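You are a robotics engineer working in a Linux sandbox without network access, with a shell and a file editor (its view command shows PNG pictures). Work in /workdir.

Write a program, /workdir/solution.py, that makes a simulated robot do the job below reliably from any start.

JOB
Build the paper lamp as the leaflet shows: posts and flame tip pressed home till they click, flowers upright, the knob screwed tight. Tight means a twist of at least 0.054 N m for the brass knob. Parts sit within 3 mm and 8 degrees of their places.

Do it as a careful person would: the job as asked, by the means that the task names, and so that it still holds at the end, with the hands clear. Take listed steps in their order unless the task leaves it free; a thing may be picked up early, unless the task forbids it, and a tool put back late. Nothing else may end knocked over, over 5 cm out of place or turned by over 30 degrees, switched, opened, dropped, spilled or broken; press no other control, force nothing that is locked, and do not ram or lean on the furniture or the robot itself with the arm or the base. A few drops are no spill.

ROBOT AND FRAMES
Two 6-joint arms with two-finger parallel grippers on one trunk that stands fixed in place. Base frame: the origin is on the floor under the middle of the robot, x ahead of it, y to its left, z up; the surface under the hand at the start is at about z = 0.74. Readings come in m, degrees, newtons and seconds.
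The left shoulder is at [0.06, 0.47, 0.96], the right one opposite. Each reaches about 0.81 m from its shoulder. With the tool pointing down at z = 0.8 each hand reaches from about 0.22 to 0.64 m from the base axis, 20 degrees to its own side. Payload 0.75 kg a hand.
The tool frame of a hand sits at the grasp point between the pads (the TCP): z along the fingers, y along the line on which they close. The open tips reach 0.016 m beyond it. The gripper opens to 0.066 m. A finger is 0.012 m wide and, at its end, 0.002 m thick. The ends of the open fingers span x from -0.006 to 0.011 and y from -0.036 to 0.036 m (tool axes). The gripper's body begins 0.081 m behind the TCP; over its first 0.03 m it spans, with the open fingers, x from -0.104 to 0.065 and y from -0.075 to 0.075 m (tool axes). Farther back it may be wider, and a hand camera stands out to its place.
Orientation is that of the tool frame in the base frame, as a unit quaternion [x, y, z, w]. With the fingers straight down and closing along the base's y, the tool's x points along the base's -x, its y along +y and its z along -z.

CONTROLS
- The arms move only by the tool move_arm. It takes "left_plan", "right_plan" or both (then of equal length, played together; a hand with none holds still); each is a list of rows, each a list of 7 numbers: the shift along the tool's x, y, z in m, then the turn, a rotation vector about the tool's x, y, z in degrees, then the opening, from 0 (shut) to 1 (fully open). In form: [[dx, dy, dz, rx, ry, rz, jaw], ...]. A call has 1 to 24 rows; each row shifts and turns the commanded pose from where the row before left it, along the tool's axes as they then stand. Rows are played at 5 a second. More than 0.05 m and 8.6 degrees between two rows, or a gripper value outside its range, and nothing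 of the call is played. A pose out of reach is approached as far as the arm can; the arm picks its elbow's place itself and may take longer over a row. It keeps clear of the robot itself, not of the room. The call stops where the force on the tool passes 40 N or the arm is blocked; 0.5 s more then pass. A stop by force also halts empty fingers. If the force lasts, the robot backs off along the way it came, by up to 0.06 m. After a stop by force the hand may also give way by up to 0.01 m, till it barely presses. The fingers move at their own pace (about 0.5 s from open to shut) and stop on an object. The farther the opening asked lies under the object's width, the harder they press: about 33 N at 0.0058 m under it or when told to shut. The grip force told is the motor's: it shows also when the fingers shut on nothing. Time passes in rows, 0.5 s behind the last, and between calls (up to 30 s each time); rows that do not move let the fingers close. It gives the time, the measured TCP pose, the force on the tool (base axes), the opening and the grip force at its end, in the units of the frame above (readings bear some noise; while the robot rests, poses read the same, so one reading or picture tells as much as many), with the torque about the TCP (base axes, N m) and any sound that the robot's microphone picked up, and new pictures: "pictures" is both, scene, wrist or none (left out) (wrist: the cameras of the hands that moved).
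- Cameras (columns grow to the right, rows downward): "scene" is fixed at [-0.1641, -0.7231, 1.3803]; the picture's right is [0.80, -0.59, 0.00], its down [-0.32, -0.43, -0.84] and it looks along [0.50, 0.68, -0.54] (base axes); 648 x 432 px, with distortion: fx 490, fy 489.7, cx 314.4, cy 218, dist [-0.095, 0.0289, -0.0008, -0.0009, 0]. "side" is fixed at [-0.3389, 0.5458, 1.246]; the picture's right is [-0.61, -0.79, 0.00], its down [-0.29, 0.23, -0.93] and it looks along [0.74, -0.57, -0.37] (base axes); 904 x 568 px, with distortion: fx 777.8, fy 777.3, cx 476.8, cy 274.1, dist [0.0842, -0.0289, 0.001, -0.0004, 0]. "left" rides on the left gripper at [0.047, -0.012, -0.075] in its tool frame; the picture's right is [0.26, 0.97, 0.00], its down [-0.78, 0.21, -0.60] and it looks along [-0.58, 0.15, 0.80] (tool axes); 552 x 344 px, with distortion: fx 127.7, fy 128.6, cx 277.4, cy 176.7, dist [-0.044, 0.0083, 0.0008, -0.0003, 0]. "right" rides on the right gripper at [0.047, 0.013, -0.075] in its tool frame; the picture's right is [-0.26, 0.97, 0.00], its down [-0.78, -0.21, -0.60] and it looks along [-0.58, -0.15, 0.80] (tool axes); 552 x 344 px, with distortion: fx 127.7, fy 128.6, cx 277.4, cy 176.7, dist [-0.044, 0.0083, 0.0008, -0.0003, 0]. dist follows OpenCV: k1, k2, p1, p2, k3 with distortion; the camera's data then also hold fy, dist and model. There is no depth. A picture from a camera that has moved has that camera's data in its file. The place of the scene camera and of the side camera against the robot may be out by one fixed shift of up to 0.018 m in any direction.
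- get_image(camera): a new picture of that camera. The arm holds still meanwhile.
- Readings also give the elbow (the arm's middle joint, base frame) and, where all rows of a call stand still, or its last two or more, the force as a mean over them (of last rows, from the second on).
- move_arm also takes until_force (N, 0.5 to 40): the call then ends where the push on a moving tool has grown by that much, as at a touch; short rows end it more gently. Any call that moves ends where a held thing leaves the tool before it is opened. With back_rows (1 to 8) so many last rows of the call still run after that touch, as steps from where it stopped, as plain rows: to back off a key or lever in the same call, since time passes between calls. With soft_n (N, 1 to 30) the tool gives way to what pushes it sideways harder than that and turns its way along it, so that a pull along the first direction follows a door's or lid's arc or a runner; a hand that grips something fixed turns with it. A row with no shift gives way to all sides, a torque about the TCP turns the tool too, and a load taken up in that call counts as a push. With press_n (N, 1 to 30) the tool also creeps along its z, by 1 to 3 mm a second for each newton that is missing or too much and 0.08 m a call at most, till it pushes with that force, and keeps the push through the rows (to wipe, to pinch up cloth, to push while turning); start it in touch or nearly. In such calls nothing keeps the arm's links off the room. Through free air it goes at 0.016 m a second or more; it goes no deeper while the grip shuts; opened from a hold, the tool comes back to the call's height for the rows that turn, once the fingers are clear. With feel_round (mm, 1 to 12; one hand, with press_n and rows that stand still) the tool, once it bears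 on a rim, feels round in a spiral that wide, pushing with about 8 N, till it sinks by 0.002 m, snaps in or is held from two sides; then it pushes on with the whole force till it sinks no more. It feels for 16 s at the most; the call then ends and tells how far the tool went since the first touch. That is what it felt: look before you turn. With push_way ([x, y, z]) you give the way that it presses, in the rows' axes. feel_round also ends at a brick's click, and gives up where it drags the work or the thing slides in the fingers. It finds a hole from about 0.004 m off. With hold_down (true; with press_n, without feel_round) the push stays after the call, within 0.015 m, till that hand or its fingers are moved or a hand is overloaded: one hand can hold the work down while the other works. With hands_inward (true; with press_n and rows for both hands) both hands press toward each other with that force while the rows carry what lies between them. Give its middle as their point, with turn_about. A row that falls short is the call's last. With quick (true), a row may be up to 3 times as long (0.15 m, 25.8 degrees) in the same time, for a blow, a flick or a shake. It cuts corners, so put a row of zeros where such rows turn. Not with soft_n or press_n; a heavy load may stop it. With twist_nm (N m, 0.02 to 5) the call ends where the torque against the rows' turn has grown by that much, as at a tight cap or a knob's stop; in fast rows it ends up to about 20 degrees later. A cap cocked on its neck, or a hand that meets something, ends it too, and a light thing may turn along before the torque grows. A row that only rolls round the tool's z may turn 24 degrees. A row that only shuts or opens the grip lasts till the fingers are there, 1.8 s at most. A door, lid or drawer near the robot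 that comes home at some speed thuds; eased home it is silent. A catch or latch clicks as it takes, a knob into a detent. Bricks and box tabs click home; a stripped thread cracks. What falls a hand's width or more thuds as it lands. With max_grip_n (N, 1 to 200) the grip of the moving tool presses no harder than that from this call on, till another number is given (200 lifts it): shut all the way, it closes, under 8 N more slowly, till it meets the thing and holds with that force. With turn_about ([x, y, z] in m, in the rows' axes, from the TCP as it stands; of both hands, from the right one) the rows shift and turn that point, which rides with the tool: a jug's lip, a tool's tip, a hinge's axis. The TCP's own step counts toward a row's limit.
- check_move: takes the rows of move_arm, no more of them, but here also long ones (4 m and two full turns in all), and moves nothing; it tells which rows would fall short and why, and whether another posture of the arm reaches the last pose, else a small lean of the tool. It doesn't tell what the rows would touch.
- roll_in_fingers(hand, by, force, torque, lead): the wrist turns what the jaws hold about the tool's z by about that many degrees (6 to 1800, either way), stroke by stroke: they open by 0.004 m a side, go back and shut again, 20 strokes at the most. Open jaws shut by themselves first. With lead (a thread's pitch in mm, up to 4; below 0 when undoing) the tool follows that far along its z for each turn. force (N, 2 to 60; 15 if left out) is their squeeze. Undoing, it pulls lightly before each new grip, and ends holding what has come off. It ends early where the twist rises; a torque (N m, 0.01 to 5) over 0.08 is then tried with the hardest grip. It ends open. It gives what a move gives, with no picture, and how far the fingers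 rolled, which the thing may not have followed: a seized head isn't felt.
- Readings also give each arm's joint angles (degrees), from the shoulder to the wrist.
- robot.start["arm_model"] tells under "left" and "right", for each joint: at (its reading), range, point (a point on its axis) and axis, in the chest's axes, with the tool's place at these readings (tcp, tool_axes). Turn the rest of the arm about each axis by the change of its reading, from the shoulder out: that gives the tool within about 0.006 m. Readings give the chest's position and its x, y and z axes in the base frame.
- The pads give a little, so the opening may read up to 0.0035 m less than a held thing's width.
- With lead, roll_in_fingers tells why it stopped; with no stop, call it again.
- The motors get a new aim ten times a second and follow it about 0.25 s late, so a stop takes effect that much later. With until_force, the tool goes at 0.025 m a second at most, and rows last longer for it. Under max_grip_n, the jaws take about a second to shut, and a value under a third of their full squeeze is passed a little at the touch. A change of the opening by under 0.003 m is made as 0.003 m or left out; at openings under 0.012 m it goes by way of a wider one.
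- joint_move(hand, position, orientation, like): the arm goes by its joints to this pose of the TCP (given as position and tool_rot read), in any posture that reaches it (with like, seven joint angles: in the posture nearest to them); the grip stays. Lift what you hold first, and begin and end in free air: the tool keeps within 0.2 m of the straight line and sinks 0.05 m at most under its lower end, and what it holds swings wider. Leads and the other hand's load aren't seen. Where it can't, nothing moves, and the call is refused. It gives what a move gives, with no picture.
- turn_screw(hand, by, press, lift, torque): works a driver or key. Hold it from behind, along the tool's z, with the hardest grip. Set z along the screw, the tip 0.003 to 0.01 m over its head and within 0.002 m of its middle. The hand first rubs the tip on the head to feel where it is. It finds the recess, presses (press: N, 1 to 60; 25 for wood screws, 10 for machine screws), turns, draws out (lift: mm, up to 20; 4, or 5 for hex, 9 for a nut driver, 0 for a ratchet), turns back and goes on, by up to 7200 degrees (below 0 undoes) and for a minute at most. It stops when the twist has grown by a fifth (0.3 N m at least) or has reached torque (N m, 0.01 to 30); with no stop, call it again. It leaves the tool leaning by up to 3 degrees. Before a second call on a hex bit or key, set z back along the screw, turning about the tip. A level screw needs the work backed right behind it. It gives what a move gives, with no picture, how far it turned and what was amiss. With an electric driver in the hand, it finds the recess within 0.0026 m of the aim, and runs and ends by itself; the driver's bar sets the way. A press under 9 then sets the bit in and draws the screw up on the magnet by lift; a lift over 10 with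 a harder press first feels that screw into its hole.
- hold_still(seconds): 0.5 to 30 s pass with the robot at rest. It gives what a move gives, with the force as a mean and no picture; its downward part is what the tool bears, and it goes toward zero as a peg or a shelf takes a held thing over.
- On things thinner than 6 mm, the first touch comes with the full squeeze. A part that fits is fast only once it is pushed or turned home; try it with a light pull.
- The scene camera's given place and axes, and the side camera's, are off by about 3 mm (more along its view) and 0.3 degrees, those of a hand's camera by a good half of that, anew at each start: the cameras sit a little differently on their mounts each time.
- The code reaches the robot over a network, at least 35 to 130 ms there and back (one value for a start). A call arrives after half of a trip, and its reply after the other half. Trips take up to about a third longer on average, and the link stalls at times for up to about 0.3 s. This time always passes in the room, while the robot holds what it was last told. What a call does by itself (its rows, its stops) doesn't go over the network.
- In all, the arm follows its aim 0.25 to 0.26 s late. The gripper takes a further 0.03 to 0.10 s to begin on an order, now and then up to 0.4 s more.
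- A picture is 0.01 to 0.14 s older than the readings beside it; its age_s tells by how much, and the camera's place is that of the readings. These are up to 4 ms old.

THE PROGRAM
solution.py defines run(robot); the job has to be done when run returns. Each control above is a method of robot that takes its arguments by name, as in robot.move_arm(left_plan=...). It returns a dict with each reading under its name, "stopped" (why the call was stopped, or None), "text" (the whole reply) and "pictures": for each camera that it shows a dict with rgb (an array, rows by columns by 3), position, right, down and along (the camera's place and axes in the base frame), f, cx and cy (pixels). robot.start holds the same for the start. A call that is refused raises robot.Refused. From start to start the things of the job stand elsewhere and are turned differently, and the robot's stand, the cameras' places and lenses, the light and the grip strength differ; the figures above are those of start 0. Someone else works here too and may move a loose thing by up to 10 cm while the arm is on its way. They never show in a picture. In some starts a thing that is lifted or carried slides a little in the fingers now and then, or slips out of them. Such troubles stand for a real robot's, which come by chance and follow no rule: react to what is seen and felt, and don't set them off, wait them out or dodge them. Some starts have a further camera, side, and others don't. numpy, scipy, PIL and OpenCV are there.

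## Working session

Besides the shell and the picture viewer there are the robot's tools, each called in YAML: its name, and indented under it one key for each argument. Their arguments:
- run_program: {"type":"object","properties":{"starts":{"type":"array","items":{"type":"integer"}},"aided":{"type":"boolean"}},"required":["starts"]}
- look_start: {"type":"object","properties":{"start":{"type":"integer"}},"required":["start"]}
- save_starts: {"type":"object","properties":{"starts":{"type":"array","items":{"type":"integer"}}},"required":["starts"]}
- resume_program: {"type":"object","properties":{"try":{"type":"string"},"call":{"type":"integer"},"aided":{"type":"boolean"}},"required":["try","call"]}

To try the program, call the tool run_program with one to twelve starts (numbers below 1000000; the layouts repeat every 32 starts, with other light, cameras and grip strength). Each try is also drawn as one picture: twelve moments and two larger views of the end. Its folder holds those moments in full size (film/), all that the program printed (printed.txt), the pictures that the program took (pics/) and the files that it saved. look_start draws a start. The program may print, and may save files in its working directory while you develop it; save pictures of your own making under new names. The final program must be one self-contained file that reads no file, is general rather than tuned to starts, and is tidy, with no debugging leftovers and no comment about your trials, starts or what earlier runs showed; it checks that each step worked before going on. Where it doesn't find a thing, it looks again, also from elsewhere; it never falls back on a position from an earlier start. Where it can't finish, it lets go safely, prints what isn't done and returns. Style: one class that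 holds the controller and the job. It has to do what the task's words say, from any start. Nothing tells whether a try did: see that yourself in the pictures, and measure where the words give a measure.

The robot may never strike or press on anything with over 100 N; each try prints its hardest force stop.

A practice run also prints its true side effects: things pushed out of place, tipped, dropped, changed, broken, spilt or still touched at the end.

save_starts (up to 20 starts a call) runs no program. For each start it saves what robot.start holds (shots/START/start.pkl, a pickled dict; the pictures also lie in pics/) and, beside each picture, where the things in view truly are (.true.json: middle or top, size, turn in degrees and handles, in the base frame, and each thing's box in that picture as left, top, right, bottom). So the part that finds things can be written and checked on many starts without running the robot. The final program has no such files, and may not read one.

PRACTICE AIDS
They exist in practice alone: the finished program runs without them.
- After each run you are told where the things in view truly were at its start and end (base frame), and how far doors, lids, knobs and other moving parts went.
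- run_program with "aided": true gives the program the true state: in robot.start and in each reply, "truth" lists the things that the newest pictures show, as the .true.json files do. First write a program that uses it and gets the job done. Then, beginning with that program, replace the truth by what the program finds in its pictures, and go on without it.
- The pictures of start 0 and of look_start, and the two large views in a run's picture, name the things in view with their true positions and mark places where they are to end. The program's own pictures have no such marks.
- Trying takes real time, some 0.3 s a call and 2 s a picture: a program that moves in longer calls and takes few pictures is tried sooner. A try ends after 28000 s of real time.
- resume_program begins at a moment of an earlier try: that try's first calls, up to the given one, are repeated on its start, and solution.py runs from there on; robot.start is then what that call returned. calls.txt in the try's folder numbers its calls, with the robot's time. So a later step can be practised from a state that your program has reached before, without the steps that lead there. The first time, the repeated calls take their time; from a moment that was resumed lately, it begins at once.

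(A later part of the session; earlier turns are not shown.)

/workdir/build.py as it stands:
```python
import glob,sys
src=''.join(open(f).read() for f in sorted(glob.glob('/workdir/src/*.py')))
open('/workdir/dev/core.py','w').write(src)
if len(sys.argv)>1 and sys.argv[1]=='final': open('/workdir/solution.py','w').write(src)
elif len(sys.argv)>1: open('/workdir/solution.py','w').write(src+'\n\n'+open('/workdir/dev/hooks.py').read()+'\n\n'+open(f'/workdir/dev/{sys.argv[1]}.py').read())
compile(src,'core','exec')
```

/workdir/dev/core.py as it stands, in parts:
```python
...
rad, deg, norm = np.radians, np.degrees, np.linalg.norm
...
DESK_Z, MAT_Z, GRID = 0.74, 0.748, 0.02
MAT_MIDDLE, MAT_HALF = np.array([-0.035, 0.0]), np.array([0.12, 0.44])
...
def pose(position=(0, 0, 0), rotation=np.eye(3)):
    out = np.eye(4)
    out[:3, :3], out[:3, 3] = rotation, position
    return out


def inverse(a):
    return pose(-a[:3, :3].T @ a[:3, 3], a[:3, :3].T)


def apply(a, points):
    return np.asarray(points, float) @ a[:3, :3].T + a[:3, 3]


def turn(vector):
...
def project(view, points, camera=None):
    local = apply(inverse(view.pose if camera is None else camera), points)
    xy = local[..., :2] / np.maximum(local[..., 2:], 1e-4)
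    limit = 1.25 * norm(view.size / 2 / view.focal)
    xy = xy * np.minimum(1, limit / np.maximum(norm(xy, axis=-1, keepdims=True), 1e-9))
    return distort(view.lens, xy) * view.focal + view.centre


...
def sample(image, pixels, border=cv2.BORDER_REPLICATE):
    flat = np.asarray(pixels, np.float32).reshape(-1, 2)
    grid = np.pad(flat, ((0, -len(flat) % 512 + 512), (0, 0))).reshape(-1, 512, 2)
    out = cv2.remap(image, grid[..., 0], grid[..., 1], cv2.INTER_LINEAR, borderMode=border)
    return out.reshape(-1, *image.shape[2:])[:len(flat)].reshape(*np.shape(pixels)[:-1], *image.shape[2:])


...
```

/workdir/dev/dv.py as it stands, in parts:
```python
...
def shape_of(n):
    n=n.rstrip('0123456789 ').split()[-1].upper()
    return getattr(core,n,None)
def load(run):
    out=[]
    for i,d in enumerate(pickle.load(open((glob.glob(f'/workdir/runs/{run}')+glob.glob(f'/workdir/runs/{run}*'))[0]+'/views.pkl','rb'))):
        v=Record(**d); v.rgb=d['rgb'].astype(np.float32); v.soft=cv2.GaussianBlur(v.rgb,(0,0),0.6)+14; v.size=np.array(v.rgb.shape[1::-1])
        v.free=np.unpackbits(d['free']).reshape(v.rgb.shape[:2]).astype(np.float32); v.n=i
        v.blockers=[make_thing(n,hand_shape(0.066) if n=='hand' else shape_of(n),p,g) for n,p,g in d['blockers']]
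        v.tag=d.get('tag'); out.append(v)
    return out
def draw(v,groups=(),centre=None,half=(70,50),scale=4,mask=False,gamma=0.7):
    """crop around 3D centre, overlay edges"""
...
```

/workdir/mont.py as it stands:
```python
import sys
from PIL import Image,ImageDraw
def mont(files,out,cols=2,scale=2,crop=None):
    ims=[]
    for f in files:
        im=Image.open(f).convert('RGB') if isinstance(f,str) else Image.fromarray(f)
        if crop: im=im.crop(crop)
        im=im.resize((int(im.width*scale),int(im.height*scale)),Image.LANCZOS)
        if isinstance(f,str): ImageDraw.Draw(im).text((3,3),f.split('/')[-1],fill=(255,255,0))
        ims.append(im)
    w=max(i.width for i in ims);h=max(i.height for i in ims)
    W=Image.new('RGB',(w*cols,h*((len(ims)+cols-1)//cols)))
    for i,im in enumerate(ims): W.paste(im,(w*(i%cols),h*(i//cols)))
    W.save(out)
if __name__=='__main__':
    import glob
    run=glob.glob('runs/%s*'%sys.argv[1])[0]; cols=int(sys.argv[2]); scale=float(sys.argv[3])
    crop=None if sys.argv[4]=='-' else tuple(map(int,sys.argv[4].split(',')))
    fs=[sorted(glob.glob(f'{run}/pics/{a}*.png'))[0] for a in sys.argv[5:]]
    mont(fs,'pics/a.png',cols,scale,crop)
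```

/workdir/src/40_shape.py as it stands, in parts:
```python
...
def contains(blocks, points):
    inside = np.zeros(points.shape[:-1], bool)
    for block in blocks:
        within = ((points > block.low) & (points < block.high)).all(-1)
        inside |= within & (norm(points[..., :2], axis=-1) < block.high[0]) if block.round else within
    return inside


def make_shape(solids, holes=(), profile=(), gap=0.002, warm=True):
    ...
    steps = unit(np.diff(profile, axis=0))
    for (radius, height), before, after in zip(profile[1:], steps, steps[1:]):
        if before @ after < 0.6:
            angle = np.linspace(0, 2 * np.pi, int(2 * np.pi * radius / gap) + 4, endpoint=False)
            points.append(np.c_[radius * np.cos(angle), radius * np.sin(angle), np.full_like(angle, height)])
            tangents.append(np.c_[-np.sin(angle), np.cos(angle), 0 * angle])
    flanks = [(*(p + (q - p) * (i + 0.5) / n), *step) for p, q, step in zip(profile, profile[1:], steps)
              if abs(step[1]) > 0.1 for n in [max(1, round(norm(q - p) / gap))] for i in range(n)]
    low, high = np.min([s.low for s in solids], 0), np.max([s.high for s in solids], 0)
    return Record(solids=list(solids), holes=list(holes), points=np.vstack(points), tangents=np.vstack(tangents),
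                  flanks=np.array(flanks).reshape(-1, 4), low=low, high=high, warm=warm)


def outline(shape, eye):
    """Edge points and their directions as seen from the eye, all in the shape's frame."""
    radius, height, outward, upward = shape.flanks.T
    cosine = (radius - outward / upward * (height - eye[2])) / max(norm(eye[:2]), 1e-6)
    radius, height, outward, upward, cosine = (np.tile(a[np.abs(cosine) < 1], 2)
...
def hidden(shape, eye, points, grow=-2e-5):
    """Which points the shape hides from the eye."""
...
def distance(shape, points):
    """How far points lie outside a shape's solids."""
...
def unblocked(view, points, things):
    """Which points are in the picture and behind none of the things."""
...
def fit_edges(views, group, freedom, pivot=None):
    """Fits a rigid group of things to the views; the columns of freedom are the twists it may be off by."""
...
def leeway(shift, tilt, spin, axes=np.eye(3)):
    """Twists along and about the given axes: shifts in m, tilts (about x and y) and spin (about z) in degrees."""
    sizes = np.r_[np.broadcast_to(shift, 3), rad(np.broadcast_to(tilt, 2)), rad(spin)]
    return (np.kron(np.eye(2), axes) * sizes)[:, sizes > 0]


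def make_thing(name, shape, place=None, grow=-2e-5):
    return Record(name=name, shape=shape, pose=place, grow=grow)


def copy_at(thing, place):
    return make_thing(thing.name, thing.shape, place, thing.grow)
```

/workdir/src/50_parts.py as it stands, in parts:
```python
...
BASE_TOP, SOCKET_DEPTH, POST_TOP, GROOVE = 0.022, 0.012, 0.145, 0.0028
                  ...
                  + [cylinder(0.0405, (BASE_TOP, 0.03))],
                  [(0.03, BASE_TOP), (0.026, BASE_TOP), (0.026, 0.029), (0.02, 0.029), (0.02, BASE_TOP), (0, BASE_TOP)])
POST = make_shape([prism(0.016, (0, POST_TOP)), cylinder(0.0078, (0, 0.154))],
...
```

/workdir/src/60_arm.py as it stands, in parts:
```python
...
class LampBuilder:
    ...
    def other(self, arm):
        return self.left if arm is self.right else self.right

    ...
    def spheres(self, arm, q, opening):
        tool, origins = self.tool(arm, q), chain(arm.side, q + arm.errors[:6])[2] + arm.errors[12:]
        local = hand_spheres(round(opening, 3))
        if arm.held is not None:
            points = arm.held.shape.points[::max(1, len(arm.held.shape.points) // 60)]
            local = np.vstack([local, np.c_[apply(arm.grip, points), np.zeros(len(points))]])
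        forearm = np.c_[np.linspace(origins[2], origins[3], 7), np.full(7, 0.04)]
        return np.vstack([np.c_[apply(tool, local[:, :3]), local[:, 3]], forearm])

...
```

View /workdir/pics/a.png

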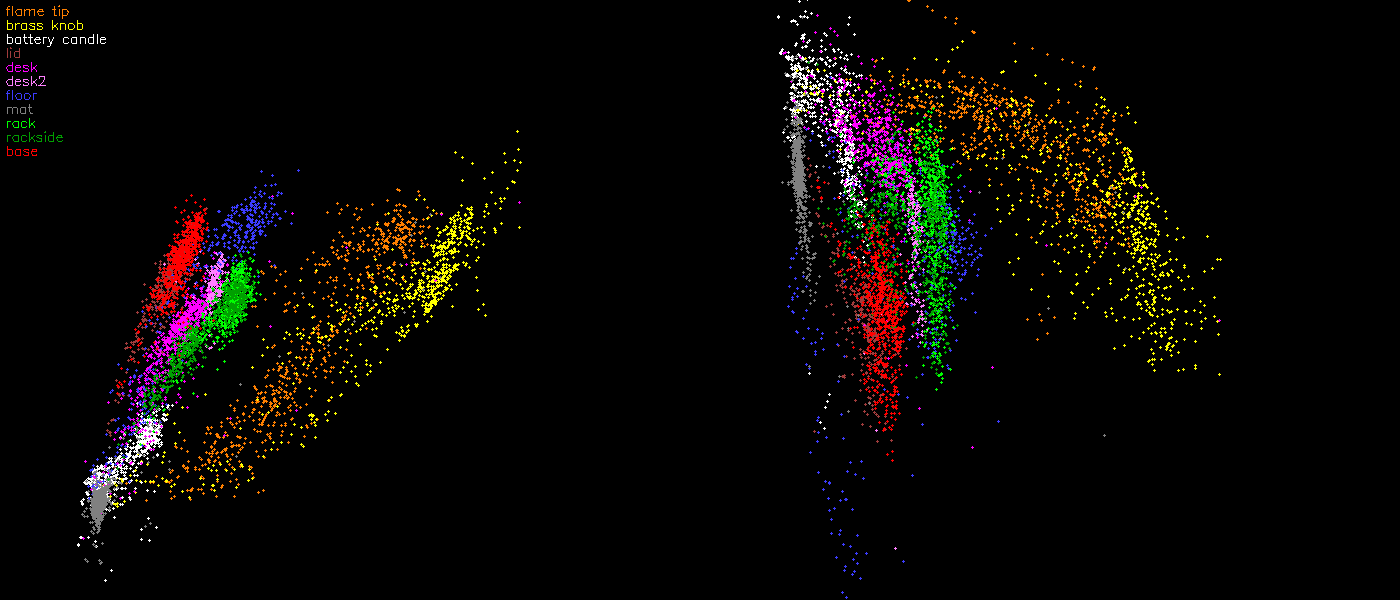

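```bash
cd /workdir
python3 - <<'E'
s=open('src/50_parts.py').read()
s=s.replace("""                  [(0.03, BASE_TOP), (0.026, BASE_TOP), (0.026, 0.029), (0.02, 0.029), (0.02, BASE_TOP), (0, BASE_TOP)])""",
"""                  [(0.03, 0.0258), (0.0254, 0.0258), (0.0254, 0.0259), (0.022, 0.0259)])""")
open('src/50_parts.py','w').write(s)
s=open('src/40_shape.py').read()
s=s.replace("""    low, high = np.min([s.low for s in solids], 0), np.max([s.high for s in solids], 0)
    return Record(solids=list(solids), holes=list(holes), points=np.vstack(points), tangents=np.vstack(tangents),
                  flanks=np.array(flanks).reshape(-1, 4), low=low, high=high, warm=warm)""",
"""    low, high = np.min([s.low for s in solids], 0), np.max([s.high for s in solids], 0)
    skin = [(r * np.cos(a), r * np.sin(a), h) for r, h in profile for a in rad(np.arange(0, 360, 30))]
    for block in (s for s in solids if not s.round):
        grid = np.array(list(itertools.product(*(np.linspace(p, q, int((q - p) / 0.02) + 2)
                                                 for p, q in zip(block.low, block.high)))))
        skin += list(grid[((grid == block.low) | (grid == block.high)).any(1)])
    return Record(solids=list(solids), holes=list(holes), points=np.vstack(points), tangents=np.vstack(tangents),
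                  flanks=np.array(flanks).reshape(-1, 4), low=low, high=high, middle=(low + high) / 2, warm=warm,
                  skin=np.array(skin))""")
open('src/40_shape.py','w').write(s)
s=open('src/60_arm.py').read()
s=s.replace("""            points = arm.held.shape.points[::max(1, len(arm.held.shape.points) // 60)]
""","""            points = arm.held.shape.skin
""")
open('src/60_arm.py','w').write(s)
E
cat > src/55_find.py <<'E'


# Finding loose parts: colour tells where to try, edges tell which part it is and how it lies.

def rests(*leans):
    """The turns in which a part can lie, from pairs of a lean in degrees and a count of headings."""
    return [turn(Z * 2 * np.pi * k / count) @ turn(Y * rad(lean)) for lean, count in leans for k in range(count)]


LOOKS = {"candle": Record(tint="pale", rests=rests((0, 1), (90, 8)) + [turn(-Y * rad(18))]),
         "flame": Record(tint="yellow", rests=rests((0, 1), (90, 12))),
         "knob": Record(tint="yellow", rests=rests((0, 1), (180, 1), (70, 8))),
         "lid": Record(tint="dark", rests=rests((0, 48))[:12]),
         "post": Record(tint="dark", rests=rests((90, 36)))}


def tint(view, points, kind):
    """How far, from 0 to 1, the picture at these points has a part's colour."""
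    r, g, b = np.log(sample(view.soft, project(view, points)) / view.grey).T
    red, yellow = r - g, g - b
    return np.clip({"yellow": (yellow - 1.3 * red - 0.1) / 0.15,
                    "dark": np.minimum((red - yellow) / 0.05, (red - 0.06) / 0.06),
                    "pale": (b + 0.2 - 3 * np.maximum(red - 0.1, 0) - 2 * np.maximum(yellow - 0.18, 0)
                             + 3 * np.clip(yellow - 0.02, 0, 0.08)) / 0.7}[kind], 0, 1)


def resting(shape, rotation, place):
    """The pose of a shape that lies on the mat or the desk with its middle over a place."""
    ground = MAT_Z if (np.abs(place - MAT_MIDDLE) < MAT_HALF).all() else DESK_Z
    middle = rotation @ shape.middle
    return pose([*(place - middle[:2]), ground - (shape.skin @ rotation[2]).min()], rotation)


def middle_of(thing):
    return apply(thing.pose, thing.shape.middle)


def kind_of(thing):
    return thing.name.split()[0]


def colour_share(views, thing):
    """How much of a thing, where it is thought to be, shows its colour."""
    points = np.random.default_rng(0).uniform(thing.shape.low, thing.shape.high, (300, 3))
    points = apply(thing.pose, points[(distance(thing.shape, points) < -0.0015) & ~contains(thing.shape.holes, points)])
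    shares = [tint(view, points, LOOKS[kind_of(thing)].tint)[
        unblocked(view, points, [other for other in view.blockers if other.name != thing.name])] for view in views]
    return np.concatenate([[0.0], *shares]).mean()


def fit_part(views, thing, shift, lean):
    """An edge fit of a single part that may be off by this much (m, degrees), with its colour's share."""
    spin = lean if kind_of(thing) in ("lid", "post", "pane") else 0
    fit = fit_edges(views, [thing], leeway(shift, lean, spin, thing.pose[:3, :3]), middle_of(thing))
    fit.colour = colour_share(views, copy_at(thing, fit.pose))
    return fit


def sightings(views, thing, count=3):
    """Fits of a part at the places where the views show most of its colour, best first."""
    looks, shape, step = LOOKS[kind_of(thing)], thing.shape, 0.003
    cells = np.stack(np.meshgrid(np.arange(-0.21, 0.15, step), np.arange(-0.58, 0.5, step), indexing="ij"), -1)
    level = MAT_Z + 0.55 * (shape.high - shape.low).min()
    points, total, known = np.c_[cells.reshape(-1, 2), np.full(cells.size // 2, level)], 0.0, 1e-9
    for view in views:
        way = view.pose[:3, 3] - points
        weight = unblocked(view, points, [other for other in view.blockers if other.name != thing.name])
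        weight = weight * np.maximum(way[:, 2], 0) ** 4 / norm(way, axis=1) ** 6
        total, known = total + weight * tint(view, points, looks.tint), known + weight
    plan, known = ((each.reshape(cells.shape[:2])).astype(np.float32) for each in (total / known, known > 0.3))
    reach = np.arange(-33, 34) * step
    patch = np.stack(np.meshgrid(reach, reach, [0.0], indexing="ij"), -1).reshape(-1, 3)
    answers = []
    for rotation in looks.rests:
        local = inverse(resting(shape, rotation, np.zeros(2)))
        inner = hidden(shape, apply(local, Z * 9), apply(local, patch + Z * DESK_Z)).reshape(67, 67).astype(np.float32)
        outer = cv2.dilate(inner, cv2.getStructuringElement(cv2.MORPH_ELLIPSE, (7, 7))) - inner
        inside, around = (cv2.filter2D(plan * known, -1, mask) / (cv2.filter2D(known, -1, mask) + 0.15 * mask.sum())
                          for mask in (inner, outer))
        answers.append((inside - around) * (cv2.filter2D(known, -1, inner) > 0.5 * inner.sum()))
    answers, fits = np.array(answers), []
    for _ in range(count):
        best = answers.max()
        if best < 0.06:
            break
        place = cells[np.unravel_index(answers.max(0).argmax(), plan.shape)]
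        near = norm(cells - place, axis=-1) < 0.008
        nearest = sorted(views, key=lambda view: norm(view.pose[:3, 3] - [*place, level]) + (
            not unblocked(view, np.array([[*place, level]]), [b for b in view.blockers if b.name != thing.name])[0]))[:3]
        for k in np.argsort(-answers[:, near].max(1))[:8]:
            if answers[k, near].max() > 0.75 * best:
                guess = resting(shape, looks.rests[k], cells[near][answers[k, near].argmax()])
                fit = fit_part(nearest, copy_at(thing, guess), 0.0035, 9 if shape.high[2] > 0.02 else 3)
                fits.append(fit)
        answers[:, norm(cells - place, axis=-1) < 0.02] = 0
    return sorted(fits, key=lambda fit: -fit.quality * (0.3 + fit.colour))
E
python3 build.py && cd dev && cat > t30.py <<'E'
from dv import *
RUNS=sys.argv[1:]
for run in RUNS:
    V=load(run); B=V[0].B
    for key,n in (('lattice lid','lid'),('battery candle','candle'),('brass knob','knob'),('flame tip','flame')):
        t=[t for v in V for t in v.truth if t['name']==key][0]; c=np.array(t['centre'])-B
        t0=time.time(); th=make_thing(n,shape_of(n)); F=sightings(V[:10],th)
        e=[norm(apply(f.pose,th.shape.middle)-c) for f in F]
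        wrong=[f for f,x in zip(F,e) if x>0.012]
        f=F[0]
        print(run[4:],n,'%.1fs n%d'%(time.time()-t0,len(F)),'q%.2f c%.2f n%d'%(f.quality,f.colour,f.count),'err %.1f'%(e[0]*1e3),'tilt %d/%d'%(deg(np.arccos(f.pose[2,2])),t['tilt']),*['| wrong q%.2f c%.2f'%(w.quality,w.colour) for w in wrong[:1]],flush=True)
E
(python3 t30.py 011_start4 011_start19 011_start1 011_start12 > /tmp/f.txt &); python3 t30.py 011_start13 011_start16 010_start0 010_start9; sleep 8; cat /tmp/f.txt
```

```text
start13 lid 2.9s n9 q0.83 c0.95 n2238 err 0.6 tilt 0/0 | wrong q0.37 c0.57
start13 candle 3.8s n24 q0.89 c0.94 n569 err 0.6 tilt 0/0 | wrong q0.43 c0.99
start13 knob 3.6s n24 q0.67 c0.84 n208 err 0.7 tilt 0/0 | wrong q0.44 c0.78
start13 flame 2.7s n22 q0.90 c0.99 n171 err 0.4 tilt 83/86 | wrong q0.54 c0.92
start16 lid 3.0s n10 q0.86 c0.94 n1910 err 0.7 tilt 6/6 | wrong q0.35 c0.51
start16 candle 4.0s n22 q0.82 c0.82 n532 err 1.4 tilt 18/19 | wrong q0.40 c0.80
start16 knob 3.5s n24 q0.61 c0.96 n201 err 2.2 tilt 6/0 | wrong q0.47 c0.85
start16 flame 2.4s n16 q0.93 c0.99 n194 err 0.4 tilt 85/85 | wrong q0.58 c0.98
start0 lid 3.0s n9 q0.89 c0.96 n2212 err 1.3 tilt 0/0 | wrong q0.44 c0.69
start0 candle 3.7s n24 q0.83 c0.78 n537 err 0.7 tilt 19/20 | wrong q0.47 c0.91
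start0 knob 3.6s n24 q0.69 c0.99 n227 err 1.6 tilt 3/0 | wrong q0.50 c0.99
start0 flame 2.5s n21 q0.92 c0.97 n198 err 1.4 tilt 84/86 | wrong q0.61 c0.99
start9 lid 3.0s n9 q0.87 c0.93 n2195 err 0.8 tilt 0/0 | wrong q0.48 c0.79
start9 candle 4.1s n24 q0.87 c0.80 n564 err 1.2 tilt 17/18 | wrong q0.50 c0.81
start9 knob 3.9s n24 q0.75 c0.89 n82 err 201.8 tilt 66/0 | wrong q0.75 c0.89
start9 flame 2.8s n24 q0.88 c0.81 n125 err 1.2 tilt 82/86 | wrong q0.65 c0.98
start4 lid 2.6s n8 q0.93 c0.97 n1430 err 0.7 tilt 0/0 | wrong q0.40 c0.59
start4 candle 3.7s n24 q0.89 c0.65 n472 err 0.8 tilt 0/0 | wrong q0.57 c0.73
start4 knob 3.8s n24 q0.69 c0.98 n247 err 1.9 tilt 69/65 | wrong q0.51 c0.74
start4 flame 2.4s n16 q0.64 c0.97 n141 err 48.6 tilt 100/86 | wrong q0.64 c0.97
start19 lid 2.7s n8 q0.87 c0.74 n1882 err 1.1 tilt 0/0 | wrong q0.39 c0.58
start19 candle 3.9s n24 q0.86 c0.88 n480 err 0.7 tilt 0/0 | wrong q0.43 c0.83
start19 knob 3.5s n24 q0.66 c0.81 n196 err 1.0 tilt 7/0 | wrong q0.52 c0.81
start19 flame 2.5s n22 q0.90 c0.99 n186 err 1.1 tilt 83/86 | wrong q0.52 c0.90
start1 lid 3.1s n9 q0.87 c0.97 n2180 err 1.3 tilt 0/0 | wrong q0.38 c0.65
start1 candle 2.6s n15 q0.49 c0.81 n105 err 691.1 tilt 89/0 | wrong q0.49 c0.81
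start1 knob 3.7s n24 q0.47 c0.84 n199 err 400.5 tilt 75/0 | wrong q0.47 c0.84
start1 flame 2.9s n22 q0.69 c0.96 n144 err 1.3 tilt 85/86 | wrong q0.47 c0.96
start12 lid 3.6s n10 q0.84 c0.94 n1318 err 1.0 tilt 0/0 | wrong q0.39 c0.69
start12 candle 4.0s n24 q0.77 c0.76 n491 err 0.8 tilt 19/20 | wrong q0.39 c0.74
start12 knob 3.9s n24 q0.70 c0.76 n235 err 0.9 tilt 5/0 | wrong q0.45 c0.94
start12 flame 3.1s n23 q0.83 c0.80 n181 err 0.5 tilt 84/86 | wrong q0.49 c0.85
```

```bash
cd /workdir/dev && cat > t31.py <<'E'
from dv import *
ims=[]
for run,ns in (('011_start1',(5,6,7,8,9)),('010_start9',(5,7,9)),('011_start4',(6,))):
    V=load(run); B=V[0].B
    P=np.array([np.array(t['centre'])-B for v in V[:10] for t in v.truth if t['name'] in('battery candle','brass knob','flame tip')])
    for n in ns: ims.append(draw(V[n],[P],None,scale=0.9))
    print(run,[v.sure for v in V[:10]],np.unique(P.round(3),axis=0)*1e3)
mont(ims,'/workdir/pics/a.png',3,1)
E
python3 t31.py
```

```text
011_start1 [np.True_, np.True_, np.True_, np.True_, np.True_, np.True_, np.True_, np.True_, np.True_, np.True_] [[-174.00  -49.00  749.00]
 [-146.00  354.00  759.00]
 [-121.00  213.00  773.00]]
010_start9 [np.True_, np.True_, np.True_, np.True_, np.True_, np.True_, np.True_, np.True_, np.True_, np.True_] [[-171.00   -8.00  769.00]
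 [-167.00  170.00  751.00]
 [  16.00  105.00  757.00]]
011_start4 [np.True_, np.True_, np.True_, np.True_, np.True_, np.True_, np.True_, np.True_, np.True_, np.True_] [[-176.00  285.00  749.00]
 [-165.00  327.00  752.00]
 [-100.00   61.00  773.00]]
```

View /workdir/pics/a.png

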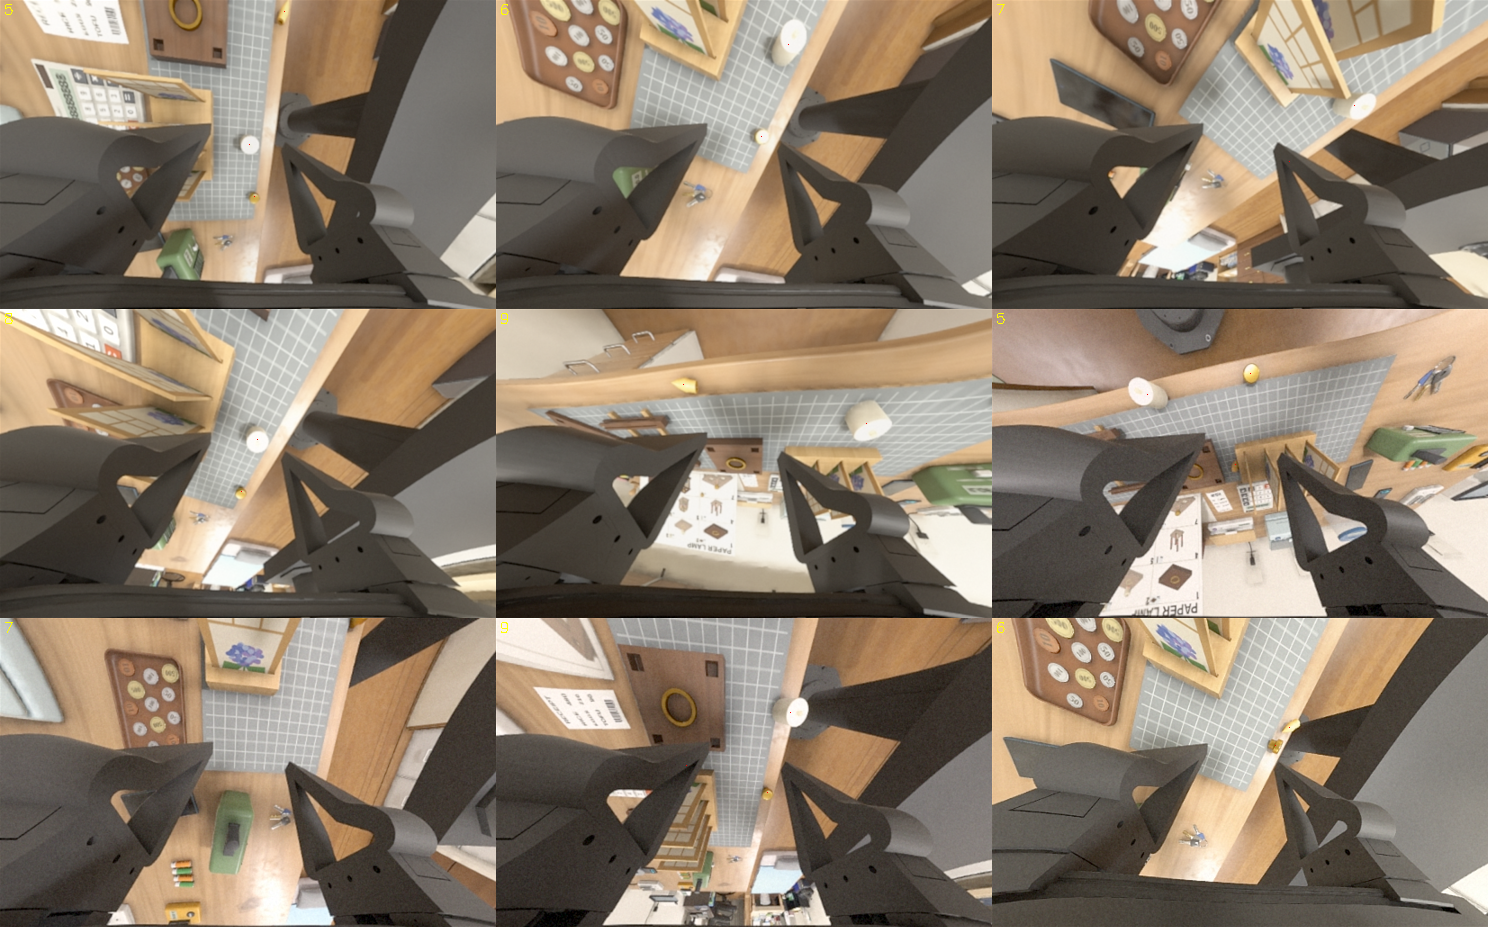

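```bash
cd /workdir/dev && cat > t32.py <<'E'
from dv import *
rows=[]
for run in ('011_start1','010_start9','011_start4'):
    V=load(run)[:10]; row=[]
    for kind,level in (('pale',.769),('yellow',.759)):
        step=.003
        cells = np.stack(np.meshgrid(np.arange(-0.21, 0.15, step), np.arange(-0.58, 0.5, step), indexing="ij"), -1)
        points, total, known = np.c_[cells.reshape(-1, 2), np.full(cells.size // 2, level)], 0.0, 1e-9
        for view in V:
            way = view.pose[:3, 3] - points
            weight = unblocked(view, points, view.blockers)
            weight = weight * np.maximum(way[:, 2], 0) ** 4 / norm(way, axis=1) ** 6
            total, known = total + weight * tint(view, points, kind), known + weight
        p=(total/known).reshape(cells.shape[:2]); k=known.reshape(p.shape)>0.3
        rows.append((np.dstack([p,p,np.where(k,p,1)])*255).astype(np.uint8)[::-1,::-1])
    print([ (v.grey.round()) for v in V[5:]])
mont(rows,'/workdir/pics/a.png',2,2)
E
python3 t32.py
```

```text
[array([ 159.00,  161.00,  155.00], dtype=float32), array([ 172.00,  174.00,  168.00], dtype=float32), array([ 183.00,  184.00,  177.00], dtype=float32), array([ 176.00,  178.00,  168.00], dtype=float32), array([ 160.00,  161.00,  155.00], dtype=float32)]
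[array([ 156.00,  154.00,  150.00], dtype=float32), array([ 148.00,  147.00,  144.00], dtype=float32), array([ 174.00,  172.00,  168.00], dtype=float32), array([ 153.00,  151.00,  147.00], dtype=float32), array([ 149.00,  148.00,  144.00], dtype=float32)]
[array([ 203.00,  205.00,  197.00], dtype=float32), array([ 188.00,  188.00,  181.00], dtype=float32), array([ 206.00,  206.00,  197.00], dtype=float32), array([ 200.00,  201.00,  191.00], dtype=float32), array([ 166.00,  168.00,  161.00], dtype=float32)]
```

View /workdir/pics/a.png

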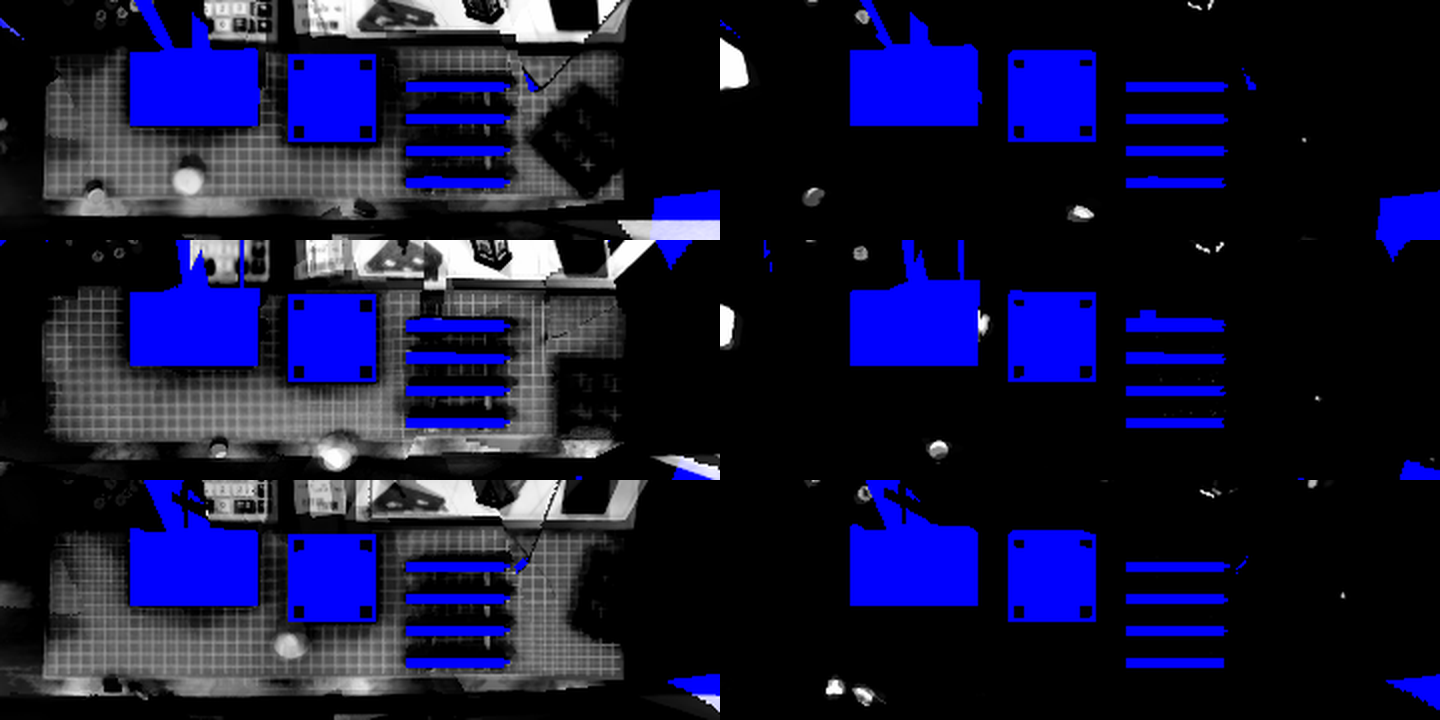

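```bash
cd /workdir && python3 - <<'E'
s=open('src/55_find.py').read()
a=s.index('def colour_share'); b=s.index('def fit_part')
s=s[:a]+'''def others_in(view, thing):
    return [other for other in view.blockers if other.name != thing.name]


def contrast(views, thing):
    """By how much a thing's outline, where it is thought to be, holds more of its colour than the rim round it."""
    size, local, sums = norm(thing.shape.high - thing.shape.low) / 2 + 0.003, inverse(thing.pose), np.zeros((2, 2))
    disc = np.stack(np.meshgrid(*[np.linspace(-size, size, 30)] * 2), -1).reshape(-1, 2)
    for view in views:
        eye = view.pose[:3, 3]
        points = middle_of(thing) + disc @ np.linalg.svd([middle_of(thing) - eye])[2][1:]
        points = points[unblocked(view, points, others_in(view, thing))]
        inner, outer = (hidden(thing.shape, apply(local, eye), apply(local, 2 * points - eye), grow) for grow in (0, 0.004))
        colour, trust = tint(view, points, LOOKS[kind_of(thing)].tint)
        sums += [[colour[part] @ trust[part], trust[part].sum()] for part in (inner, outer & ~inner)]
    return (sums[:, 0] / (sums[:, 1] + 3)) @ [1, -1]


'''+s[b:]
s=s.replace("fit.colour = colour_share(views, copy_at(thing, fit.pose))","fit.contrast = contrast(views, copy_at(thing, fit.pose))").replace("with its colour's share","with its contrast")
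s=s.replace('''    """How far, from 0 to 1, the picture at these points has a part's colour."""
    r, g, b = np.log(sample(view.soft, project(view, points)) / view.grey).T
''','''    """How far, from 0 to 1, the picture at these points has a part's colour, and how far glare lets that be told."""
    colour = sample(view.soft, project(view, points))
    r, g, b = np.log(colour / view.grey).T
''').replace("/ 0.7}[kind], 0, 1)","/ 0.7}[kind], 0, 1), trust").replace("    red, yellow = r - g, g - b\n","    red, yellow = r - g, g - b\n    trust = np.where((colour.min(1) > 225) & (kind != \"pale\"), 0.1, 1.0)\n")
s=s.replace("np.arange(-0.21, 0.15, step), np.arange(-0.58, 0.5, step)","np.arange(-0.21, 0.095, step), np.arange(-0.53, 0.47, step)")
s=s.replace('''        weight = unblocked(view, points, [other for other in view.blockers if other.name != thing.name])
        weight = weight * np.maximum(way[:, 2], 0) ** 4 / norm(way, axis=1) ** 6
        total, known = total + weight * tint(view, points, looks.tint), known + weight
''','''        colour, trust = tint(view, points, looks.tint)
        weight = trust * unblocked(view, points, others_in(view, thing)) * way[:, 2] ** 4 / norm(way, axis=1) ** 6
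        total, known = total + weight * colour, known + weight
''')
s=s.replace("[b for b in view.blockers if b.name != thing.name]","others_in(view, thing)").replace("-fit.quality * (0.3 + fit.colour)","-fit.quality * fit.contrast").replace("count=3","count=4")
s=s.replace("inside, around = (cv2.filter2D(plan * known, -1, mask) / (cv2.filter2D(known, -1, mask) + 0.15 * mask.sum())\n                          for mask in (inner, outer))","inside, around = (cv2.filter2D(plan * known, -1, mask, borderType=0)\n                          / (cv2.filter2D(known, -1, mask, borderType=0) + 0.15 * mask.sum()) for mask in (inner, outer))").replace("(cv2.filter2D(known, -1, inner) > 0.5","(cv2.filter2D(known, -1, inner, borderType=0) > 0.5")
s=s.replace("if best < 0.06:","if best < (0.4 * first if fits else 0.06):").replace("    answers, fits = np.array(answers), []\n","    answers, fits, first = np.array(answers), [], np.max(answers)\n")
open('src/55_find.py','w').write(s)
E
python3 build.py && cd dev && sed -i 's/\.colour/.contrast/g' t30.py && (python3 t30.py 011_start4 011_start19 011_start1 011_start12 > /tmp/f.txt &); python3 t30.py 011_start13 011_start16 010_start0 010_start9; sleep 8; cat /tmp/f.txt
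```

```text
start13 lid 4.0s n14 q0.83 c0.76 n2237 err 0.5 tilt 0/0 | wrong q0.44 c0.43
start13 candle 4.9s n29 q0.89 c0.48 n570 err 0.6 tilt 0/0 | wrong q0.47 c0.34
start13 knob 2.9s n16 q0.69 c0.75 n232 err 0.7 tilt 6/0 | wrong q0.45 c0.56
start13 flame 2.9s n18 q0.91 c0.80 n173 err 0.4 tilt 83/86 | wrong q0.54 c0.51
start16 lid 3.4s n12 q0.86 c0.73 n1901 err 0.7 tilt 6/6 | wrong q0.36 c0.36
start16 candle 4.0s n20 q0.81 c0.58 n529 err 1.3 tilt 18/19 | wrong q0.33 c0.47
start16 knob 3.1s n16 q0.61 c0.78 n199 err 2.2 tilt 6/0 | wrong q0.49 c0.60
start16 flame 2.4s n15 q0.92 c0.82 n191 err 0.5 tilt 84/85 | wrong q0.50 c0.64
start0 lid 3.7s n13 q0.89 c0.77 n2210 err 1.3 tilt 0/0 | wrong q0.47 c0.44
start0 candle 4.9s n27 q0.82 c0.58 n536 err 0.7 tilt 19/20 | wrong q0.41 c0.49
start0 knob 3.1s n16 q0.70 c0.82 n229 err 1.5 tilt 3/0 | wrong q0.42 c0.52
start0 flame 3.9s n17 q0.91 c0.79 n197 err 1.4 tilt 84/86 | wrong q0.48 c0.58
start9 lid 4.3s n13 q0.88 c0.76 n2197 err 0.8 tilt 0/0 | wrong q0.48 c0.46
start9 candle 6.0s n30 q0.87 c0.59 n562 err 1.2 tilt 17/18 | wrong q0.49 c0.13
start9 knob 2.7s n16 q0.73 c0.62 n76 err 201.6 tilt 65/0 | wrong q0.73 c0.62
start9 flame 2.1s n17 q0.88 c0.52 n124 err 1.3 tilt 82/86 | wrong q0.51 c0.55
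start4 lid 3.3s n11 q0.93 c0.85 n1431 err 0.7 tilt 0/0 | wrong q0.45 c0.46
start4 candle 4.7s n30 q0.89 c0.42 n471 err 0.8 tilt 0/0 | wrong q0.50 c0.17
start4 knob 2.8s n16 q0.67 c0.75 n276 err 1.9 tilt 70/65 | wrong q0.53 c0.46
start4 flame 2.8s n21 q0.69 c0.68 n115 err 0.7 tilt 87/86 | wrong q0.66 c0.55
start19 lid 3.2s n11 q0.87 c0.70 n1875 err 1.1 tilt 0/0 | wrong q0.42 c0.41
start19 candle 4.5s n28 q0.87 c0.51 n482 err 0.7 tilt 0/0 | wrong q0.39 c0.25
start19 knob 2.7s n16 q0.74 c0.74 n219 err 1.4 tilt 1/0 | wrong q0.48 c0.58
start19 flame 2.5s n19 q0.90 c0.80 n184 err 1.1 tilt 83/86 | wrong q0.53 c0.57
start1 lid 3.5s n11 q0.87 c0.82 n2175 err 1.3 tilt 0/0 | wrong q0.42 c0.41
start1 candle 3.4s n25 q0.82 c0.43 n541 err 0.8 tilt 0/0 | wrong q0.40 c0.25
start1 knob 4.4s n32 q0.67 c0.61 n243 err 2.6 tilt 6/0 | wrong q0.45 c0.50
start1 flame 3.8s n26 q0.71 c0.76 n154 err 1.4 tilt 85/86 | wrong q0.53 c0.51
start12 lid 4.0s n13 q0.84 c0.78 n1314 err 1.0 tilt 0/0 | wrong q0.39 c0.42
start12 candle 6.6s n31 q0.77 c0.58 n492 err 0.8 tilt 19/20 | wrong q0.34 c0.38
start12 knob 4.6s n32 q0.71 c0.73 n230 err 0.8 tilt 5/0 | wrong q0.42 c0.41
start12 flame 2.8s n31 q0.82 c0.61 n179 err 0.5 tilt 84/86 | wrong q0.52 c0.49
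```

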